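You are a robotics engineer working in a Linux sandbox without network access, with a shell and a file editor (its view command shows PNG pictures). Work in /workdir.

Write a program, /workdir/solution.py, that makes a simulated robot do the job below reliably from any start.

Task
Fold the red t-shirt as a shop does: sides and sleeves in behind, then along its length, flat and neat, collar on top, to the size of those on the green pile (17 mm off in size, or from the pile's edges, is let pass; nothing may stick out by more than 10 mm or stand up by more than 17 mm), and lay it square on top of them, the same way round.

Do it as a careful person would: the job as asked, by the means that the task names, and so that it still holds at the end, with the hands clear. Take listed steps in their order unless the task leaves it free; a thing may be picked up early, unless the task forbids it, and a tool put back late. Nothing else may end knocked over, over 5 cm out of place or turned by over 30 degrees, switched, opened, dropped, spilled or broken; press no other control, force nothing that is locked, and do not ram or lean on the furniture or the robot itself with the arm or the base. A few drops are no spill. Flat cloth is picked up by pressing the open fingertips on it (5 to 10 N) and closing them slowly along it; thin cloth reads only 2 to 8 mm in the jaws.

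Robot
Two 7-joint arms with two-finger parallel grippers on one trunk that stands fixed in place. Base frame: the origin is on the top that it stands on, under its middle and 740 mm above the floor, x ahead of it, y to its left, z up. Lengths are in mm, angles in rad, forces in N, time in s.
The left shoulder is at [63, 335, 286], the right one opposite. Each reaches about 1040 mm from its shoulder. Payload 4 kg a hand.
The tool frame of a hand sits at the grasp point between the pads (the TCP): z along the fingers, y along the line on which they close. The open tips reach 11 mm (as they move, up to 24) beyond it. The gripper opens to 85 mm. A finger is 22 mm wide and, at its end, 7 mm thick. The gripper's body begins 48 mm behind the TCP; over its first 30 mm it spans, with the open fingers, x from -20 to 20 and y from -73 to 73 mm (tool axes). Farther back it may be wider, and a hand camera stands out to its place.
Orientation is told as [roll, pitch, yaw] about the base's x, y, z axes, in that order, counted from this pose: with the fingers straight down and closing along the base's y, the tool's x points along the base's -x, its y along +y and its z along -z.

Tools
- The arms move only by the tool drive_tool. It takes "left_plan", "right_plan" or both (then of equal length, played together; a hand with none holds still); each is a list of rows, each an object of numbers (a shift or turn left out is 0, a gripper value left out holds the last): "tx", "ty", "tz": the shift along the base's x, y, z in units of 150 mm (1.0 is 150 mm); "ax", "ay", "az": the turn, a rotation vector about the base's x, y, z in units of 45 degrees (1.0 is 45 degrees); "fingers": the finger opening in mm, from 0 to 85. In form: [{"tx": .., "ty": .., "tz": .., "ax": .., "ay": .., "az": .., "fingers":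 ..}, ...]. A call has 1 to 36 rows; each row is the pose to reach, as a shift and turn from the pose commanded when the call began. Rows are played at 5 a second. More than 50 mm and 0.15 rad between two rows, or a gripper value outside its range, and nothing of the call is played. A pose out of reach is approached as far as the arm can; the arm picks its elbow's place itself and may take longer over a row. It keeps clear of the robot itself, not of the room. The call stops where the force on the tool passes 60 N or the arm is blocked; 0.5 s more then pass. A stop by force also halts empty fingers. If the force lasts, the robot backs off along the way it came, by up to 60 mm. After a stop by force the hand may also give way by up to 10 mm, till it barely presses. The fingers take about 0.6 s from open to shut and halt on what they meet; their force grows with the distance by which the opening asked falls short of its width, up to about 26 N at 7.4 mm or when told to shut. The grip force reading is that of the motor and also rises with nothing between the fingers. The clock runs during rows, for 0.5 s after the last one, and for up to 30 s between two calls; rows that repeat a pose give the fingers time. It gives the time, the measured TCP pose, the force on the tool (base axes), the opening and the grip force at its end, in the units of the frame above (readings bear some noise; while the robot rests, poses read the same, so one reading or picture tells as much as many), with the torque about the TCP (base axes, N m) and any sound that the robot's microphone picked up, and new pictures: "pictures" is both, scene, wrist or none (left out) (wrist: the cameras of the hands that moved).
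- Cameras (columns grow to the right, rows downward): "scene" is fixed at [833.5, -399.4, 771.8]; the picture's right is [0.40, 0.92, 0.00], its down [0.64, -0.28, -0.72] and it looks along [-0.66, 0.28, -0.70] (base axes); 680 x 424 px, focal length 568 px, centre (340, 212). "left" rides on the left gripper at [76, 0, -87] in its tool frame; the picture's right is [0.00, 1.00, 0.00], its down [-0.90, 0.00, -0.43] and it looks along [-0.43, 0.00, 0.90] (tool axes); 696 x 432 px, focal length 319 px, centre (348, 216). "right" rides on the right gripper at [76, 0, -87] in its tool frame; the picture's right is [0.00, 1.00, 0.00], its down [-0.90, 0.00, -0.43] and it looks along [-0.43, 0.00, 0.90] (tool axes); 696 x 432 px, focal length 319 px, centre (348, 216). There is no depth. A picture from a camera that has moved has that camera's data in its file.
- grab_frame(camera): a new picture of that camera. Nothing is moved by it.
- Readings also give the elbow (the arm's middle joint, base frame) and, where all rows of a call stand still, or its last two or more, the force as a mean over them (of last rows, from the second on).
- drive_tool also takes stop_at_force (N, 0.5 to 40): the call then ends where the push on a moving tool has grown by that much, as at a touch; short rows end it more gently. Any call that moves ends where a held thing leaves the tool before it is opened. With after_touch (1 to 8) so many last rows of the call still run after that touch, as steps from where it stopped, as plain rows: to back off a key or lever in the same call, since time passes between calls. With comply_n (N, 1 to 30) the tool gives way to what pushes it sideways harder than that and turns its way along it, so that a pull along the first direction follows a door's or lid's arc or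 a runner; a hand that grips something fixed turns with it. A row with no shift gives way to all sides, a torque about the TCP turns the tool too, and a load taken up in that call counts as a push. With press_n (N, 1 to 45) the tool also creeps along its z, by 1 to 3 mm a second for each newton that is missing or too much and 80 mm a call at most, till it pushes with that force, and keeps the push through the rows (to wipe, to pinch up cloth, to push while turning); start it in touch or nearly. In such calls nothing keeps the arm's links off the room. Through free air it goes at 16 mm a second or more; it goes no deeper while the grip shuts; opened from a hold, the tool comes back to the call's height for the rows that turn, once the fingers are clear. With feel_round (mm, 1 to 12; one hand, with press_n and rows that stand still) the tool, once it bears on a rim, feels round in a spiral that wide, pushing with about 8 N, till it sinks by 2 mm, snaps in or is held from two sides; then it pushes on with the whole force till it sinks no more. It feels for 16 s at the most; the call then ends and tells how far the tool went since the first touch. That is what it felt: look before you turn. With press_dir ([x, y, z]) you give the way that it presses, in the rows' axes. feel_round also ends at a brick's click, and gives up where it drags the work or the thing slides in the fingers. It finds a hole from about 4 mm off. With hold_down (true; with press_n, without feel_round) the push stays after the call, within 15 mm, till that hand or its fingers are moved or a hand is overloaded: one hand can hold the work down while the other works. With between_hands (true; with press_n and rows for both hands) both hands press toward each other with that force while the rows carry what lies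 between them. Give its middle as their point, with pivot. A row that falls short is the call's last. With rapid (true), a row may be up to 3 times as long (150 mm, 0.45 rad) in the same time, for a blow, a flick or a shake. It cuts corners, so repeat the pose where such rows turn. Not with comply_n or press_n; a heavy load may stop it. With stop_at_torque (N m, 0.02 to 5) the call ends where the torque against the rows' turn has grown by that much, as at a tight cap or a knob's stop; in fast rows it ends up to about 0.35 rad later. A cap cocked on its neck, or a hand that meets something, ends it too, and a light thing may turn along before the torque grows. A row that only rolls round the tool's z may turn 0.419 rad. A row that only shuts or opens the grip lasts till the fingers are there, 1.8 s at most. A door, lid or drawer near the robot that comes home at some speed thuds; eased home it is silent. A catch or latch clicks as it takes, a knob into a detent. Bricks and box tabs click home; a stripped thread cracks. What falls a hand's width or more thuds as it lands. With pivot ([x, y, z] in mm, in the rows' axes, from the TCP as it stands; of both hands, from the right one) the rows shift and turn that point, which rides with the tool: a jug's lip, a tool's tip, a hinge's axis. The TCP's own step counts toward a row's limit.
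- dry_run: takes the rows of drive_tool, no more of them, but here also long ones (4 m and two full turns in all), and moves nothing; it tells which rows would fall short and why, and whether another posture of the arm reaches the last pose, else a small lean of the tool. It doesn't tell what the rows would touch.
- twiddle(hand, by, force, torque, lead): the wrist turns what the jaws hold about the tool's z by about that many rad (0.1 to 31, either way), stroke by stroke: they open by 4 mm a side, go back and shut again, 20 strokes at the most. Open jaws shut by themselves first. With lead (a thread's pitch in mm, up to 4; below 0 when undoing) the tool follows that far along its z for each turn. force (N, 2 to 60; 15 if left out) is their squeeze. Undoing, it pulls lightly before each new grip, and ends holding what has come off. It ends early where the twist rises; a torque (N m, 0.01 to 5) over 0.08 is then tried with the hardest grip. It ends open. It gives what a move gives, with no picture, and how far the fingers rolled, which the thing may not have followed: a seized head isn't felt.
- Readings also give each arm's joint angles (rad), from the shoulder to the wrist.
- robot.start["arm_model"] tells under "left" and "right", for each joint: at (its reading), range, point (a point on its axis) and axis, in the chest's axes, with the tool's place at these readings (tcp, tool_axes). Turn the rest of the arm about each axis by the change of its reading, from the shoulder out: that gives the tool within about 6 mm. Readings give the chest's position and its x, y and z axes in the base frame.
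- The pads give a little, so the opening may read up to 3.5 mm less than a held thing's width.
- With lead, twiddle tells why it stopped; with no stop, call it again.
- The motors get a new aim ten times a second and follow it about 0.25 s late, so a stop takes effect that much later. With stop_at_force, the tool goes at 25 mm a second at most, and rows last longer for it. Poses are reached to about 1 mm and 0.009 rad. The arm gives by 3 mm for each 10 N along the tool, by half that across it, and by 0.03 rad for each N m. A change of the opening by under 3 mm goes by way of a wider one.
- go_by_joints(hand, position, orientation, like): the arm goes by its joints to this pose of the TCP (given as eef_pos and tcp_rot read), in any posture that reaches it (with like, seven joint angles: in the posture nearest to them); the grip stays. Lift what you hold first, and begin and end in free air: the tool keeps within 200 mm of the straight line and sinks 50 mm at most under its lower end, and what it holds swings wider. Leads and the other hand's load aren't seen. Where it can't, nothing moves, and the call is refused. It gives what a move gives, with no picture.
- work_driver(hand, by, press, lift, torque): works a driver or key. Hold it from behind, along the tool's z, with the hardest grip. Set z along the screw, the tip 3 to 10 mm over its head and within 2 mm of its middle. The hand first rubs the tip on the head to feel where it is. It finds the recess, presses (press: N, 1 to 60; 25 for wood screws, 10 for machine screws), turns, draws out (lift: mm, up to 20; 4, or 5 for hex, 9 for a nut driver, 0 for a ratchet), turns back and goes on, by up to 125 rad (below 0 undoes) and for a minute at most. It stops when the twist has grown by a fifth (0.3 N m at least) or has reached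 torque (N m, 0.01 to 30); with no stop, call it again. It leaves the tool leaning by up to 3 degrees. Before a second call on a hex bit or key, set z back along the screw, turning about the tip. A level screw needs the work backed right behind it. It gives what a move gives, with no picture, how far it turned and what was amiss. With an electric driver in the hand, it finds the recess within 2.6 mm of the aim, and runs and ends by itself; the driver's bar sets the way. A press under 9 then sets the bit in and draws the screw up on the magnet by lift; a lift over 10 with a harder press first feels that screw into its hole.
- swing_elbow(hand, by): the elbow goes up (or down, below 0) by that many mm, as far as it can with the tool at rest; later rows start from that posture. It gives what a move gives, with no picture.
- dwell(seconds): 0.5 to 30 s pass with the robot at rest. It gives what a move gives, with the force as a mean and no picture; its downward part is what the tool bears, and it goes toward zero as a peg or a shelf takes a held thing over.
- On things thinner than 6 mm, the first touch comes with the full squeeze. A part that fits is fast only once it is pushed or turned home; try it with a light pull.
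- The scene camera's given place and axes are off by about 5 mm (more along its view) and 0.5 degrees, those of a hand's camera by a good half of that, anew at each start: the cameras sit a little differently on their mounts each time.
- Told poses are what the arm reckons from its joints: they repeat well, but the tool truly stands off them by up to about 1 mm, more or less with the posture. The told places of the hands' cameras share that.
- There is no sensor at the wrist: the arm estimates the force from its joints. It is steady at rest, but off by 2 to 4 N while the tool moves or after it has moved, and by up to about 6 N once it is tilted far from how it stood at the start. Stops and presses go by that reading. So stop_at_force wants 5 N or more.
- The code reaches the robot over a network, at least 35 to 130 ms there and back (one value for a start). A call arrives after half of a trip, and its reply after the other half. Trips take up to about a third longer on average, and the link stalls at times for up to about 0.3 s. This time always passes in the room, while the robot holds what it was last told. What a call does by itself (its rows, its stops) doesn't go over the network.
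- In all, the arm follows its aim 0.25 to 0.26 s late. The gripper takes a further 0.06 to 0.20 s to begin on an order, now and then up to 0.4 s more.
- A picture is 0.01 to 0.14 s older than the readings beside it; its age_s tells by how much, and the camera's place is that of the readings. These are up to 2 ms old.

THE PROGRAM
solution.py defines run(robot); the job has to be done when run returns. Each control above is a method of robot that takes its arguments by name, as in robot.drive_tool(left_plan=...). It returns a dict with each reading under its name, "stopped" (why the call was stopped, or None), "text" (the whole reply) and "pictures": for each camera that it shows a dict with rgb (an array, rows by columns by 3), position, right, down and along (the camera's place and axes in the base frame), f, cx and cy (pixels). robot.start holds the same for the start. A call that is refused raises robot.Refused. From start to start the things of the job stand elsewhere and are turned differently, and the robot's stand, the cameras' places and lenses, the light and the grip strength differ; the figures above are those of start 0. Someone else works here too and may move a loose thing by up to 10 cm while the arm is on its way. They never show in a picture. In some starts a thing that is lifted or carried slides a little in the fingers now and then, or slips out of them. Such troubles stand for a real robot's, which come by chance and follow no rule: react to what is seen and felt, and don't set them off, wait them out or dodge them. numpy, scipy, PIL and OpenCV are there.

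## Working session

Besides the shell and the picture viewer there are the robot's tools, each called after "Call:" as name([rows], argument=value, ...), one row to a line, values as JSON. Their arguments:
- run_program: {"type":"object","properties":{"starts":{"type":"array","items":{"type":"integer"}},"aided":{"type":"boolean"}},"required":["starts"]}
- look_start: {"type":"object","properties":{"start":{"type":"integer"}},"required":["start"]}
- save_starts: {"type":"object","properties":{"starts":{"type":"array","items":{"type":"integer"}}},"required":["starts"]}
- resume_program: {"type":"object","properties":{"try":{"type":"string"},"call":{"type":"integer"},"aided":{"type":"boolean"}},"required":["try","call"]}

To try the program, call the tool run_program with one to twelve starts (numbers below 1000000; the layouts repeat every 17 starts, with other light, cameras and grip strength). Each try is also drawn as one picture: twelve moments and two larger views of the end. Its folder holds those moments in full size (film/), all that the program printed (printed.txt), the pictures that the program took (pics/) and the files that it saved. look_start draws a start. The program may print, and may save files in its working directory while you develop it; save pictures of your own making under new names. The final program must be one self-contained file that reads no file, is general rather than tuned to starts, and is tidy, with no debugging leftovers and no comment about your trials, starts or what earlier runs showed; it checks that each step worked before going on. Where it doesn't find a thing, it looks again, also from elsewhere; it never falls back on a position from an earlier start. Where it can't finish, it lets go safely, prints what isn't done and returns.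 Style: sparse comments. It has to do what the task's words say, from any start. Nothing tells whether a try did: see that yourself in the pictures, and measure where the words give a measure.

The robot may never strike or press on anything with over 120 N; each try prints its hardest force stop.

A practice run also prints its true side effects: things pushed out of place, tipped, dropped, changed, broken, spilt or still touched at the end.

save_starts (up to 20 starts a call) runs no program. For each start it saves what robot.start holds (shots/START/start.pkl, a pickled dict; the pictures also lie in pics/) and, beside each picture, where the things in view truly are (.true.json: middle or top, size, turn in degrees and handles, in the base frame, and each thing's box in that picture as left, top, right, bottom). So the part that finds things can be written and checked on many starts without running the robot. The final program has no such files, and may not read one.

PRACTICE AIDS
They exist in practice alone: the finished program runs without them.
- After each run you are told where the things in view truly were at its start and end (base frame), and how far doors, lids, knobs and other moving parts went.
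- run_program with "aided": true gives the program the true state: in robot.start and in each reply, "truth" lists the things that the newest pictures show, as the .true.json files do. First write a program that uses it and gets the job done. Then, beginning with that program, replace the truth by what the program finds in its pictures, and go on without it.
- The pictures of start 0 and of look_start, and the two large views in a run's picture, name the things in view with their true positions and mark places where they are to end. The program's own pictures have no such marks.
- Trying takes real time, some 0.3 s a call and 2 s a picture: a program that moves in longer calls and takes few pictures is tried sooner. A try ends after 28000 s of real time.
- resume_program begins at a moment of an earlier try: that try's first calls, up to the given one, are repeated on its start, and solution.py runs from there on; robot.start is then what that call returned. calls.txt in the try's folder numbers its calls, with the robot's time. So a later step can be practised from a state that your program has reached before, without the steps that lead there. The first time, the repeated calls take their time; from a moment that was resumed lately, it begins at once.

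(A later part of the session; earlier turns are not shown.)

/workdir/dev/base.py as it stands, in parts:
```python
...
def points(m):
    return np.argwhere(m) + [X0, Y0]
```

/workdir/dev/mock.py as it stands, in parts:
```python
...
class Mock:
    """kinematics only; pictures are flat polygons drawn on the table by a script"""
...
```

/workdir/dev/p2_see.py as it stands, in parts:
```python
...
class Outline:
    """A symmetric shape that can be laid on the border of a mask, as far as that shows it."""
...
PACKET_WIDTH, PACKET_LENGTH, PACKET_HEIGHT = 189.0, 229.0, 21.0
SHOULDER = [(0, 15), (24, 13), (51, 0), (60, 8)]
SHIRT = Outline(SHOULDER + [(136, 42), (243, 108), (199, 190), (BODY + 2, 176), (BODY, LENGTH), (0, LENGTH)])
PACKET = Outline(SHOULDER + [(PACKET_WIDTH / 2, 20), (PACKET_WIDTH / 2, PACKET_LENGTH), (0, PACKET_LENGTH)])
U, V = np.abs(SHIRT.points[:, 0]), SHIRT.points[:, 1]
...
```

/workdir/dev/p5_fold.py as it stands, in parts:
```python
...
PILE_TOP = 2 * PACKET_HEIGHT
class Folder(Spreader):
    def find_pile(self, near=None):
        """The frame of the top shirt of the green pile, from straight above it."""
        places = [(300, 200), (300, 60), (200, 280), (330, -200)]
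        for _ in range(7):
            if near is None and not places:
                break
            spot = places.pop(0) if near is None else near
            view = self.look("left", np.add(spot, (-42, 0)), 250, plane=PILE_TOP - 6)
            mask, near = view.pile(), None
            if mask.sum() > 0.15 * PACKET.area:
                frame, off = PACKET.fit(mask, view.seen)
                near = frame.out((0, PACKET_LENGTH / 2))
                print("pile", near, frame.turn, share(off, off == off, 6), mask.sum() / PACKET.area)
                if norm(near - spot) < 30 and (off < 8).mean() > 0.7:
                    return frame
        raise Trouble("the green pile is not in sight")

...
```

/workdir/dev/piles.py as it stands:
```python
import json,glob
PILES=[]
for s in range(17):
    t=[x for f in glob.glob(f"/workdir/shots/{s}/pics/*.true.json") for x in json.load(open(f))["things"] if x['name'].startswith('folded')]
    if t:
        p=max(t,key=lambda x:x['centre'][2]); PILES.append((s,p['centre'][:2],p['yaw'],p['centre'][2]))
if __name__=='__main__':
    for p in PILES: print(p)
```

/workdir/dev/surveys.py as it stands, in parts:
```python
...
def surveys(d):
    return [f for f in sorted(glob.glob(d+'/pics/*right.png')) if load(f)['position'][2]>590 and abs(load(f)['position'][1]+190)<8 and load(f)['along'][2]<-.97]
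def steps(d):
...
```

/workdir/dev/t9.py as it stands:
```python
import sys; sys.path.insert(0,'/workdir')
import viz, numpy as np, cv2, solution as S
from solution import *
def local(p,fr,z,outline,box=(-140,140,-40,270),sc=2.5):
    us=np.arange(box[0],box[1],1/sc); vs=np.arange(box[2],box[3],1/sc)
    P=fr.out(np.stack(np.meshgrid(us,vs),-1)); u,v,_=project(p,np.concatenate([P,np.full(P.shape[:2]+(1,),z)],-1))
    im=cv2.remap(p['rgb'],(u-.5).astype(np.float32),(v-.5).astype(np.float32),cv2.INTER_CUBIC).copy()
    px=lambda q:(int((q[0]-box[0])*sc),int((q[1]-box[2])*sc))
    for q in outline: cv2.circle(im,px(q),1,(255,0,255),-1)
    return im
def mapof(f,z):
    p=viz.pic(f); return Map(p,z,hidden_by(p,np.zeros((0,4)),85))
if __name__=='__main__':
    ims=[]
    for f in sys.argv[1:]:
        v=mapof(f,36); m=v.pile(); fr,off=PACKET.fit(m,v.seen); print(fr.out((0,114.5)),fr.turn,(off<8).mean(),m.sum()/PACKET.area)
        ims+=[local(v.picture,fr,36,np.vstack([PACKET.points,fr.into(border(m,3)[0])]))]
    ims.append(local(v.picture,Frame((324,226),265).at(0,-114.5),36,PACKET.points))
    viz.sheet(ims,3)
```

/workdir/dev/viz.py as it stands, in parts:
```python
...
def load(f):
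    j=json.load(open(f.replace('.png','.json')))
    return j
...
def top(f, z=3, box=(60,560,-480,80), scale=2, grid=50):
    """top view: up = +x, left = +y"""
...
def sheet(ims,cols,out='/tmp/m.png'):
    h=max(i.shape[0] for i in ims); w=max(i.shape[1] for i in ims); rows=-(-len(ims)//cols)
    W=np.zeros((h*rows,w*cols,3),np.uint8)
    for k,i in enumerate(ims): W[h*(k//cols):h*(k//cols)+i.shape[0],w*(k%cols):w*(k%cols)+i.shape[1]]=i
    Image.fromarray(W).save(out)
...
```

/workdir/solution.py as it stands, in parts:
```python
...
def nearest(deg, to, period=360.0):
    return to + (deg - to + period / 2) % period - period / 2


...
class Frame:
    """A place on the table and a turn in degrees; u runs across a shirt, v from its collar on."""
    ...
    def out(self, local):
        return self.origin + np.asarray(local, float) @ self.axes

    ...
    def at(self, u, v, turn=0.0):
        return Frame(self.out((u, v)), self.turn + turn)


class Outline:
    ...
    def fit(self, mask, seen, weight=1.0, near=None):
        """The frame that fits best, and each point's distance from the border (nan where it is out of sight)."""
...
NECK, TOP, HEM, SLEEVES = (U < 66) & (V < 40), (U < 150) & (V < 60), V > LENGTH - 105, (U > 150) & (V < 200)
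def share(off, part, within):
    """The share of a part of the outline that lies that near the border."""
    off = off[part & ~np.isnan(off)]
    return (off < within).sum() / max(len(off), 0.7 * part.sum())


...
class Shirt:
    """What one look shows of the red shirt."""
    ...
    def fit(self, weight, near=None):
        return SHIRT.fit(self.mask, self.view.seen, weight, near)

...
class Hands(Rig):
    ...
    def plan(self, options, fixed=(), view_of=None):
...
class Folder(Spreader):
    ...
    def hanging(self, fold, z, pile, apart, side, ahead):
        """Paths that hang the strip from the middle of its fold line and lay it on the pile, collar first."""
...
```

View /tmp/m.png

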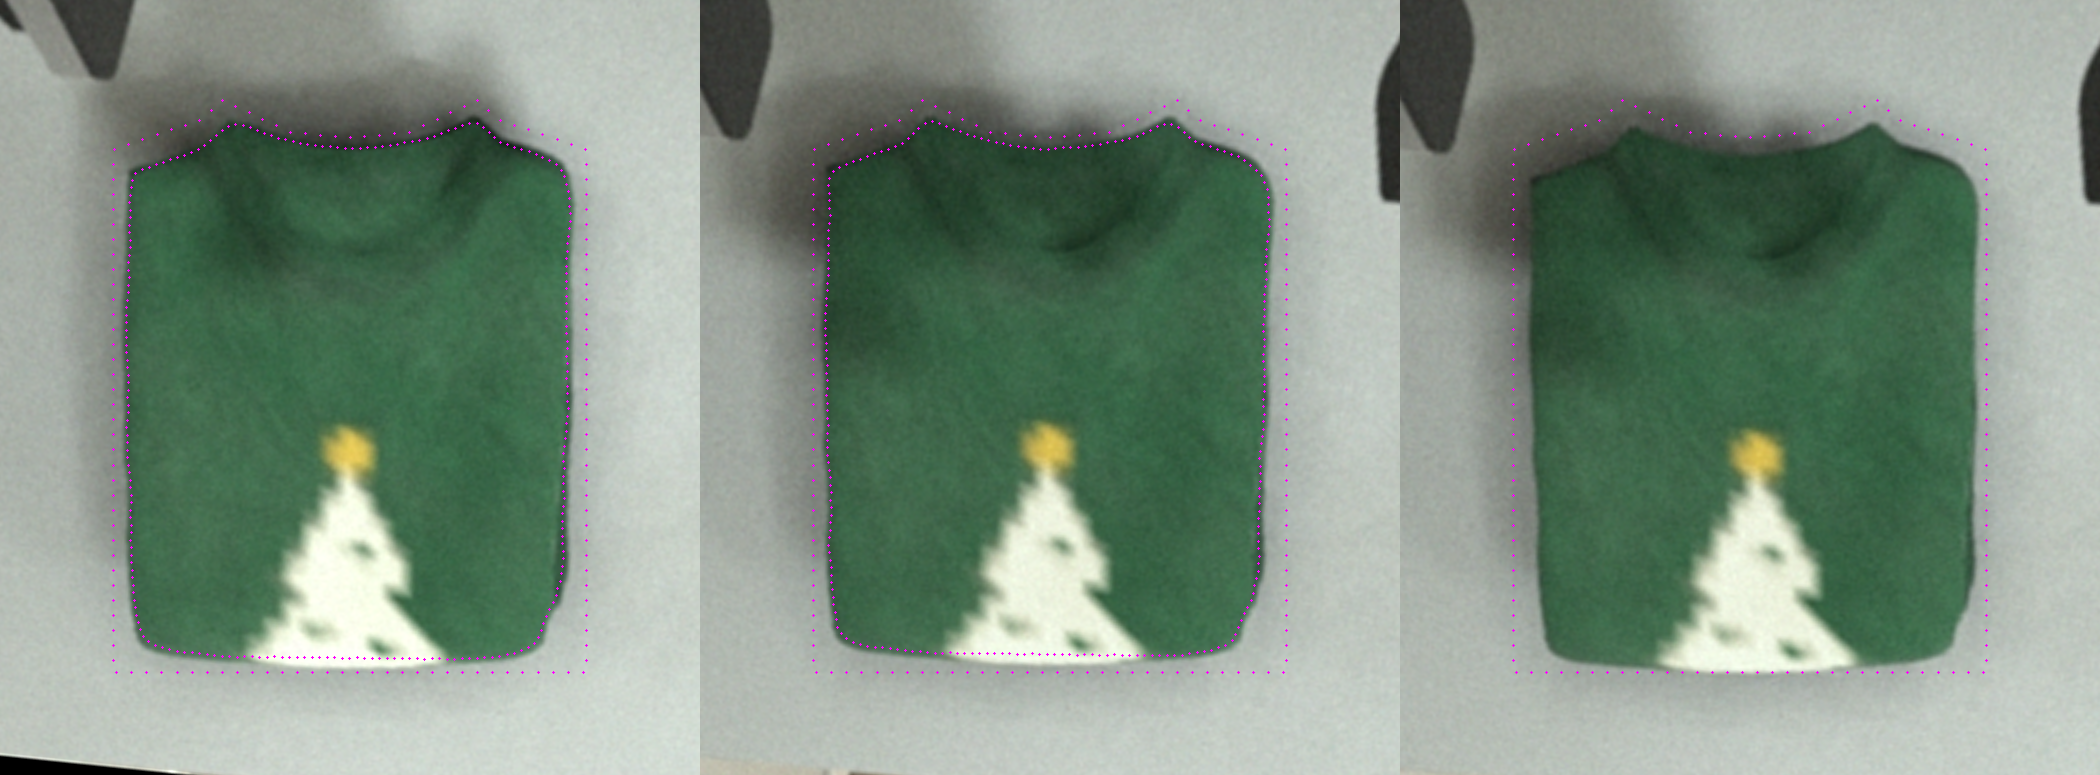

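```bash
cd /workdir/dev; python3 - <<'E'
s=open('p2_see.py').read()
s=s.replace('''SHOULDER = [(0, 15), (24, 13), (51, 0), (60, 8)]
SHIRT = Outline(SHOULDER + [(136, 42),''','''SHIRT = Outline([(0, 15), (24, 13), (51, 0), (60, 8), (136, 42),''').replace("PACKET = Outline(SHOULDER + [(PACKET_WIDTH / 2, 20), (PACKET_WIDTH / 2, PACKET_LENGTH), (0, PACKET_LENGTH)])","PACKET = Outline([(0, 17), (24, 14), (49, 4), (58, 13), (89, 26), (88, 208), (82, 220), (40, 223), (0, 223)])")
open('p2_see.py','w').write(s)
s=open('p5_fold.py').read()
s=s.replace("plane=PILE_TOP - 6","plane=PILE_TOP - 12")
open('p5_fold.py','w').write(s)
E
./build.sh "{'all':dict(least=-15,steps='c')}" p1_motion.py p2_see.py p3_hands.py p4_spread.py p5_fold.py p9_exp.py; sed -i 's/mapof(f,36)/mapof(f,30)/' t9.py; python3 t9.py ../runs/019_start26/pics/078_left.png ../runs/019_start26/pics/081_left.png; sed -n '50,52p' ../runs/019_start26/calls.txt
```

```text
[327.69762679 224.07162659] 264.54074660193953 1.0 1.0097142939083
[328.00805554 224.19981518] 264.71904966800844 1.0 0.9992160357010922
50 178.8 s go_by_joints
51 179.6 s drive_tool
52 183.6 s go_by_joints
```

Call:
resume_program(try="019_start26", call=51, aided=true)

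```text
start 26: the program ran to its end; ended at 199 s after 8 calls; force stops 0; side effects: none; picture: runs/020_start26/film.png
truly, at the start (base frame, mm): red t-shirt middle [282.0, -39.0, 26.0], its own corners (two of the hem, then the upper outer ends) [[265.0, -30.0, 1.0], [291.0, -92.0, 1.0], [308.0, -130.0, 5.0], [226.0, 42.0, 1.0]], the middle of its top edge [267.0, -153.0, 1.0], 24% lying open; folded t-shirt middle [324.0, 226.0, 31.0], turned 85.0 degrees; folded t-shirt middle [314.0, 228.0, 10.0], turned 82.0 degrees; battery cover middle [147.0, -550.0, 16.0], turned 180.0 degrees
truly, at the end (base frame, mm): red t-shirt middle [400.0, -213.0, 8.0], its own corners (two of the hem, then the upper outer ends) [[376.0, -444.0, 2.0], [440.0, -437.0, 3.0], [329.0, -103.0, 1.0], [424.0, -100.0, 8.0]], the middle of its top edge [382.0, -16.0, 2.0], 52% lying open; folded t-shirt middle [324.0, 226.0, 31.0], turned 85.0 degrees; folded t-shirt middle [314.0, 228.0, 10.0], turned 82.0 degrees; battery cover middle [147.0, -550.0, 16.0], turned 180.0 degrees
un
    g.stack(shirt, frame.at(spans.mean(), FOLD), pile)
    ~~~~~~~^^^^^^^^^^^^^^^^^^^^^^^^^^^^^^^^^^^^^^^^^^^
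  File "solution.py", line 904, in stack
    paths = self.approach(options)
  File "solution.py", line 598, in approach
    raise Trouble("out of reach")
<run_path>.Trouble: out of reach
```

```bash
cd /workdir/dev; grep "^approach\|^pile\|^edge" ../runs/020_start26/log.txt | tail -3; cat > t7.py <<'E'
from mock import *
import solution as S, diag
from solution import *
from piles import PILES
np.set_printoptions(precision=0,suppress=True,linewidth=200)
class G(S.Folder):
    var={}
g=G(Mock(9))
pile=Frame((328,224),264.7).at(0,-114.5)
for fold in (Frame((401,-236),185.7),Frame((385,-236),185.7),Frame((385,-215),190),Frame((360,-215),195)):
    o=g.hanging(fold,0,pile,{"left":11,"right":3},12,15); c,p,goals=g.plan(o); print(fold.origin,round(c),p['left'][1],p['right'][1],np.round(goals['right'][1],1).tolist())
    diag.why(g,{h:v[:2] for h,v in o.items()},S)
E
python3 t7.py
```

```text
approach clear 20 {'left': array([ 0.1, -0.4, -0.4,  2.3,  0. ,  0.9, -0.5]), 'right': array([-0.4,  0.3,  0. ,  1.6, -0. ,  1.3,  0.4])}
pile [328.1 224.2] 264.6690626140408 0.9838709677419355 0.9980435029662611
approach clear -15 {'left': array([ 0.9,  1.1,  0. ,  0.5, -0. ,  1.6, -1. ]), 'right': array([ 1.4,  0.5,  1.5,  2.3, -0.7,  0.9, -2.5])}
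[ 401. -236.] -15 [ 453. -231.    3.  186.  -11.   -1.   44.] [ 349. -241.    3.    6.    3.    0.   44.] [1.4, 0.5, 1.5, 2.3, -0.7, 0.9, -2.5]
    left 0 yaw 186>265 ['6 wall@10.0', '-16 wall@13.7', '-81 wall@10.0']
    left 1 yaw 6>85 ['6 wall@10.0', '-16 wall@13.7', '-81 wall@10.0']
    right 0 yaw 186>265 ['39 j4@1.0', '11 trunk@12.0', '46 j4@1.0']
    right 1 yaw 6>85 ['-258 j7@16.0', '11 trunk@12.0', '-99 j7@16.0']
[ 385. -236.] -11 [ 437. -231.    3.  186.  -11.   -1.   44.] [ 333. -241.    3.    6.    1.    0.   44.] [1.4, 0.5, 1.5, 2.3, -0.6, 0.9, -2.6]
    left 0 yaw 186>265 ['3 wall@10.0', '-8 wall@13.7', '-89 wall@10.0']
    left 1 yaw 6>85 ['3 wall@10.0', '-8 wall@13.7', '-89 wall@10.0']
    right 0 yaw 186>265 ['36 j4@2.3', '9 trunk@12.0', '42 j4@1.0']
    right 1 yaw 6>85 ['-263 j7@16.0', '8 trunk@12.0', '-103 j7@16.0']
[ 385. -215.] 0 [ 436. -206.    3.  190.  -11.   -2.   44.] [ 334. -224.    3.   10.    3.    1.   44.] [1.5, 0.5, 1.5, 2.3, -0.7, 0.9, -2.5]
    left 0 yaw 190>265 ['2 wall@10.0', '-4 wall@13.7', '-95 wall@10.0']
    left 1 yaw 10>85 ['2 wall@10.0', '-4 wall@13.7', '-96 wall@10.0']
    right 0 yaw 190>265 ['31 j4@1.0', '11 trunk@12.0', '37 j4@1.0']
    right 1 yaw 10>85 ['-263 j7@16.0', '11 trunk@12.0', '-101 j7@16.0']
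[ 360. -215.] -6 [ 410. -202.    3.  195.  -11.   -3.   44.] [ 310. -228.    3.   15.   -1.   -0.   44.] [1.5, 0.5, 1.5, 2.3, -0.6, 0.9, -2.5]
    left 0 yaw 195>265 ['1 wall@10.0', '-7 wall@13.7', '-99 wall@10.0']
    left 1 yaw 15>85 ['1 wall@10.0', '-7 wall@13.7', '-99 wall@10.0']
    right 0 yaw 195>265 ['27 j4@2.7', '3 trunk@12.0', '35 j4@2.7']
    right 1 yaw 15>85 ['-280 j7@16.0', '3 trunk@12.0', '-113 j7@16.0']
```

```bash
cd /workdir/dev; cat > t7.py <<'E'
from mock import *
import solution as S, diag
from solution import *
from piles import PILES
np.set_printoptions(precision=0,suppress=True,linewidth=200)
class G(S.Folder):
    var={}
g=G(Mock(9))
for k in (7,9,0,13):
  s,c,yaw,_=PILES[k]
  pile=Frame(c,yaw+180).at(0,-114.5)
  for fold in (Frame((385,-215),0),Frame((360,-215),-10)):
    o=g.hanging(fold,0,pile,{"left":9,"right":9},14,15); c_,p,goals=g.plan(o); print(s,fold.origin,round(c_),p['left'][1],p['right'][1],np.round(goals['left'][1],1).tolist(),np.round(goals['right'][1],1).tolist())
    if fold.turn==0: diag.why(g,{h:v[:2] for h,v in o.items()},S)
E
python3 t7.py
```

```text
9 [ 385. -215.] -21 [ 333. -215.    3.  180.    9.    0.   44.] [ 437. -215.    3.  180.   -9.    0.   44.] [1.2, 0.8, -0.0, 1.2, 0.2, 1.1, -1.3] [-0.1, 0.6, -0.6, 1.7, 0.3, 1.1, -0.5]
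    left 0 yaw 180>85 ['18 wall@10.0', '-194 wall@11.0', '-50 wall@10.0']
    left 1 yaw 0>-95 ['-462 j7@16.0', '-194 wall@11.0', '-610 j7@15.0']
    right 0 yaw 180>85 ['123 j6@6.0', '-61 trunk@12.0', '65 j7@10.0']
    right 1 yaw 0>-95 ['33 j7@1.0', '-638 j7@10.0', '116 j6@6.0']
9 [ 360. -215.] -21 [ 309. -206.    3.  170.    9.   -2.   44.] [ 411. -224.    3.  170.   -9.    2.   44.] [1.2, 0.7, -0.0, 1.3, 0.2, 1.0, -1.1] [0.2, 0.4, 0.0, 1.9, -0.1, 1.0, -0.4]
11 [ 385. -215.] -21 [ 333. -215.    3.  180.    9.    0.   44.] [ 437. -215.    3.  180.   -9.    0.   44.] [1.2, 0.8, -0.0, 1.2, 0.2, 1.1, -1.3] [-0.1, 0.6, -0.6, 1.7, 0.3, 1.1, -0.5]
    left 0 yaw 180>117 ['-3 wall@10.0', '-271 wall@16.0', '-145 wall@16.0']
    left 1 yaw 0>-63 ['-462 j7@16.0', '-271 wall@16.0', '-308 j7@12.7']
    right 0 yaw 180>117 ['101 j6@7.0', '-22 trunk@11.0', '101 j6@7.0']
    right 1 yaw 0>-63 ['33 j7@1.0', '-561 j7@15.0', '101 j6@7.0']
11 [ 360. -215.] -20 [ 309. -206.    3.  170.    9.   -2.   44.] [ 411. -224.    3.  170.   -9.    2.   44.] [1.2, 0.7, -0.0, 1.3, 0.2, 1.0, -1.1] [-0.2, 0.5, -0.6, 1.8, 0.3, 1.0, -0.7]
0 [ 385. -215.] -50 [ 333. -215.    3.  180.    9.    0.   44.] [ 437. -215.    3.    0.   -9.    0.   44.] [1.2, 0.8, -0.0, 1.2, 0.2, 1.1, -1.3] [0.3, 0.5, 0.0, 1.8, -0.0, 1.0, 2.9]
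    left 0 yaw 180>65 ['16 wall@10.0', '-228 wall@11.0', '-84 wall@10.0']
    left 1 yaw 0>-115 ['-567 j7@10.0', '-228 wall@11.0', '-680 j7@14.7']
    right 0 yaw 180>65 ['-20 j7@10.0', '-67 trunk@13.0', '-112 j7@11.0']
    right 1 yaw 0>-115 ['33 j7@1.0', '-785 j7@10.0', '45 trunk@11.0']
0 [ 360. -215.] -49 [ 309. -206.    3.  170.    9.   -2.   44.] [ 411. -224.    3.  -10.   -9.    2.   44.] [1.2, 0.7, -0.0, 1.3, 0.2, 1.0, -1.1] [0.2, 0.4, 0.0, 1.9, -0.1, 1.0, 2.8]
15 [ 385. -215.] -21 [ 333. -215.    3.  180.    9.    0.   44.] [ 437. -215.    3.  180.   -9.    0.   44.] [1.2, 0.8, -0.0, 1.2, 0.2, 1.1, -1.3] [-0.1, 0.6, -0.6, 1.7, 0.3, 1.1, -0.5]
    left 0 yaw 180>83 ['32 wall@10.0', '-101 wall@10.3', '-20 trunk@0.0']
    left 1 yaw 0>-97 ['-392 j7@16.0', '-170 j7@16.0', '-529 j7@16.0']
    right 0 yaw 180>83 ['124 j6@6.0', '-41 trunk@12.3', '118 j6@6.0']
    right 1 yaw 0>-97 ['33 j7@1.0', '-583 j7@10.0', '118 j6@6.0']
15 [ 360. -215.] -21 [ 309. -206.    3.  170.    9.   -2.   44.] [ 411. -224.    3.  170.   -9.    2.   44.] [1.2, 0.7, -0.0, 1.3, 0.2, 1.0, -1.1] [0.2, 0.4, 0.0, 1.9, -0.1, 1.0, -0.4]
```

```bash
cd /workdir/dev; cat surveys.py; cat > t10.py <<'E'
import sys,glob,pickle; sys.path.insert(0,'/workdir')
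import viz, numpy as np, cv2, solution as S
from solution import *
from t9 import mapof
fs=[f for d in sys.argv[1:] for f in sorted(glob.glob(d+'/pics/*right.png')) if viz.load(f)['position'][2]>600 and viz.load(f)['along'][2]<-.97]
ims=[]
for k,f in enumerate(fs):
    sh=Shirt(mapof(f,4))
    im,px=viz.top(f,z=4,box=(20,560,-520,80),scale=.45,grid=0)
    im[:14]=0
    if sh.area>.3:
        whole,off=sh.fit(1.0); top,toff=sh.fit(0.1+TOP+NECK); hem,hoff=sh.fit(0.1+HEM)
        for fr,part,col in ((top,TOP,(0,255,255)),(hem,HEM,(0,0,255))):
            for q in fr.out(SHIRT.points[part]): cv2.circle(im,px(q),1,col,-1)
        print(k,f[11:19]+f[-14:-10],"a%.2f all %.2f body %.2f neck %.2f top %.2f hem %.2f/%.2f dT %.0f dH %.0f up %d"%(sh.area,share(off,U>-1,10),share(off,~SLEEVES,10),share(toff,NECK,7),share(toff,TOP,12),share(hoff,HEM,12),share(hoff,V>430,10),nearest(top.turn-whole.turn,0),nearest(hem.turn-whole.turn,0),sh.face_up))
    cv2.putText(im,"%d %s"%(k,f[11:19]),(2,11),0,.4,(255,255,0),1); ims.append(im)
viz.sheet(ims,8)
E
time python3 t10.py ../runs/008_start*
```

```text
import sys,glob,json,re; sys.path.insert(0,'/workdir/dev')
from viz import *
def surveys(d):
    return [f for f in sorted(glob.glob(d+'/pics/*right.png')) if load(f)['position'][2]>590 and abs(load(f)['position'][1]+190)<8 and load(f)['along'][2]<-.97]
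def steps(d):
    out=[];last=None
    for l in open(d+'/log.txt'):
        if l.startswith('== did'): out.append(l.split("'")[-2])
        elif l.startswith('== trouble'): out.append('trouble')
    return out
if __name__=='__main__':
    ims=[]
    for d in sys.argv[2:]:
        sv,st=surveys(d),steps(d); print(d,len(sv),st)
        for k,s in enumerate(st):
            if s==sys.argv[1] and k+1<len(sv): ims.append(top(sv[k+1],scale=.6,grid=0,box=(0,570,-500,100))[0])
    sheet(ims,4)
1 _start17/029 a0.40 all 0.35 body 0.21 neck 0.68 top 0.98 hem 0.75/0.96 dT 10 dH 6 up 0
2 _start17/045 a0.71 all 0.48 body 0.59 neck 0.80 top 0.95 hem 1.00/1.00 dT -4 dH 0 up 1
3 _start17/061 a0.82 all 0.59 body 0.70 neck 0.68 top 0.78 hem 1.00/1.00 dT -5 dH 1 up 0
4 _start17/075 a0.81 all 0.61 body 0.70 neck 0.72 top 0.75 hem 1.00/1.00 dT 173 dH 2 up 0
6 _start18/029 a0.48 all 0.35 body 0.25 neck 0.72 top 0.89 hem 0.76/0.98 dT 24 dH 46 up 0
7 _start18/045 a0.54 all 0.38 body 0.25 neck 0.64 top 0.87 hem 0.82/0.91 dT 24 dH -32 up 0
8 _start18/059 a0.59 all 0.40 body 0.23 neck 0.64 top 0.89 hem 0.88/0.93 dT 18 dH -44 up 1
9 _start18/080 a0.68 all 0.49 body 0.66 neck 0.68 top 0.76 hem 0.95/0.91 dT 88 dH 0 up 0
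10 _start18/093 a0.92 all 0.66 body 0.75 neck 1.00 top 1.00 hem 0.90/0.87 dT -1 dH -1 up 0
11 _start18/106 a0.93 all 0.77 body 0.95 neck 1.00 top 1.00 hem 0.99/0.96 dT 0 dH -1 up 0
13 _start19/029 a0.69 all 0.52 body 0.59 neck 0.76 top 0.84 hem 0.92/0.85 dT 178 dH 2 up 1
14 _start19/055 a0.73 all 0.65 body 0.68 neck 0.68 top 0.64 hem 0.97/0.96 dT -84 dH -1 up 0
15 _start19/069 a0.94 all 0.79 body 0.98 neck 1.00 top 1.00 hem 0.97/0.96 dT 0 dH -1 up 0
16 _start19/083 a1.00 all 0.89 body 0.98 neck 1.00 top 1.00 hem 0.97/0.94 dT -1 dH -0 up 1
17 _start19/096 a0.98 all 0.85 body 1.00 neck 1.00 top 1.00 hem 1.00/1.00 dT 0 dH 0 up 0
19 _start20/030 a0.72 all 0.55 body 0.66 neck 0.72 top 0.82 hem 1.00/0.94 dT 176 dH 1 up 1
20 _start20/046 a0.97 all 0.81 body 1.00 neck 1.00 top 1.00 hem 1.00/1.00 dT 0 dH -1 up 1
21 _start20/060 a0.89 all 0.68 body 0.94 neck 1.00 top 1.00 hem 1.00/1.00 dT -1 dH 1 up 1
22 _start20/074 a0.90 all 0.69 body 0.92 neck 1.00 top 1.00 hem 1.00/1.00 dT -2 dH 0 up 1
24 _start21/026 a0.48 all 0.36 body 0.42 neck 0.92 top 0.71 hem 0.65/0.74 dT 172 dH -6 up 0
25 _start21/050 a0.63 all 0.58 body 0.51 neck 1.00 top 1.00 hem 0.66/0.59 dT -1 dH 70 up 0
26 _start21/064 a0.93 all 0.71 body 0.91 neck 1.00 top 1.00 hem 0.91/0.87 dT 0 dH 0 up 1
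27 _start21/078 a0.92 all 0.72 body 0.95 neck 1.00 top 1.00 hem 0.98/0.94 dT -1 dH -0 up 0
29 _start22/030 a0.63 all 0.40 body 0.29 neck 0.72 top 0.95 hem 0.74/0.76 dT 7 dH -161 up 0
30 _start22/045 a0.84 all 0.53 body 0.55 neck 0.72 top 0.95 hem 0.82/0.80 dT -15 dH 155 up 1
31 _start22/059 a0.88 all 0.59 body 0.63 neck 0.84 top 0.95 hem 0.75/0.70 dT -171 dH 2 up 0
33 _start23/026 a0.38 all 0.38 body 0.54 neck 0.84 top 0.75 hem 0.75/0.89 dT -175 dH 2 up 0
36 _start23/084 a0.62 all 0.50 body 0.45 neck 1.00 top 0.91 hem 0.74/0.74 dT -2 dH -154 up 0
37 _start23/097 a0.88 all 0.52 body 0.67 neck 0.84 top 1.00 hem 0.70/0.80 dT 16 dH -4 up 1
38 _start23/109 a0.92 all 0.70 body 0.85 neck 1.00 top 1.00 hem 0.90/0.94 dT 1 dH 7 up 0
40 _start24/026 a0.47 all 0.34 body 0.23 neck 0.68 top 0.76 hem 0.74/0.94 dT -16 dH 43 up 0
41 _start24/050 a0.56 all 0.32 body 0.42 neck 0.84 top 0.71 hem 0.87/0.83 dT -29 dH -1 up 0
42 _start24/072 a0.37 all 0.23 body 0.31 neck 0.80 top 0.53 hem 0.80/0.96 dT 167 dH 90 up 0
43 _start24/093 a0.51 all 0.47 body 0.41 neck 0.68 top 0.98 hem 0.69/0.96 dT 15 dH 40 up 0
44 _start24/108 a0.73 all 0.39 body 0.39 neck 0.72 top 0.96 hem 0.72/0.76 dT 158 dH -23 up 1
45 _start24/120 a0.76 all 0.46 body 0.50 neck 0.76 top 0.85 hem 0.66/0.74 dT -28 dH 155 up 1
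47 _start25/031 a0.73 all 0.55 body 0.46 neck 1.00 top 0.93 hem 0.74/0.74 dT -6 dH -155 up 0
48 _start25/046 a0.88 all 0.68 body 0.72 neck 0.64 top 0.87 hem 1.00/0.98 dT 17 dH 0 up 1
49 _start25/060 a0.90 all 0.67 body 0.69 neck 0.76 top 0.60 hem 1.00/0.98 dT -5 dH 1 up 0
51 _start26/027 a0.67 all 0.56 body 0.70 neck 0.68 top 0.78 hem 0.98/0.94 dT 176 dH 1 up 1
52 _start26/043 a0.95 all 0.80 body 1.00 neck 1.00 top 1.00 hem 1.00/1.00 dT 0 dH -1 up 1
53 _start26/058 a0.92 all 0.74 body 0.99 neck 1.00 top 0.98 hem 1.00/1.00 dT -0 dH -0 up 1
54 _start26/072 a0.91 all 0.73 body 0.99 neck 1.00 top 1.00 hem 1.00/1.00 dT -1 dH -0 up 1
56 _start27/031 a0.34 all 0.35 body 0.28 neck 1.00 top 1.00 hem 0.70/0.93 dT -0 dH 4 up 0
57 _start27/045 a0.60 all 0.33 body 0.48 neck 0.52 top 0.73 hem 0.85/0.89 dT -63 dH -0 up 1
58 _start27/046 a0.60 all 0.33 body 0.48 neck 0.72 top 0.80 hem 0.85/0.89 dT -76 dH -0 up 1
59 _start27/048 a0.60 all 0.33 body 0.48 neck 0.68 top 0.87 hem 0.85/0.89 dT 59 dH -0 up 1
60 _start27/050 a0.60 all 0.33 body 0.48 neck 0.68 top 0.80 hem 0.85/0.89 dT -76 dH -0 up 1
61 _start27/052 a0.60 all 0.33 body 0.48 neck 0.52 top 0.71 hem 0.85/0.89 dT -63 dH -0 up 1
63 _start28/026 a0.47 all 0.30 body 0.20 neck 0.84 top 0.78 hem 0.67/0.63 dT -20 dH -69 up 0
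64 _start28/050 a0.60 all 0.62 body 0.55 neck 1.00 top 1.00 hem 0.62/0.56 dT 1 dH 65 up 0
65 _start28/063 a0.89 all 0.61 body 0.79 neck 1.00 top 1.00 hem 0.85/0.89 dT 1 dH -1 up 0
66 _start28/076 a0.91 all 0.63 body 0.79 neck 1.00 top 1.00 hem 0.84/0.91 dT 1 dH -2 up 0
real	1m19.767s
user	1m18.366s
sys	0m1.529s
```

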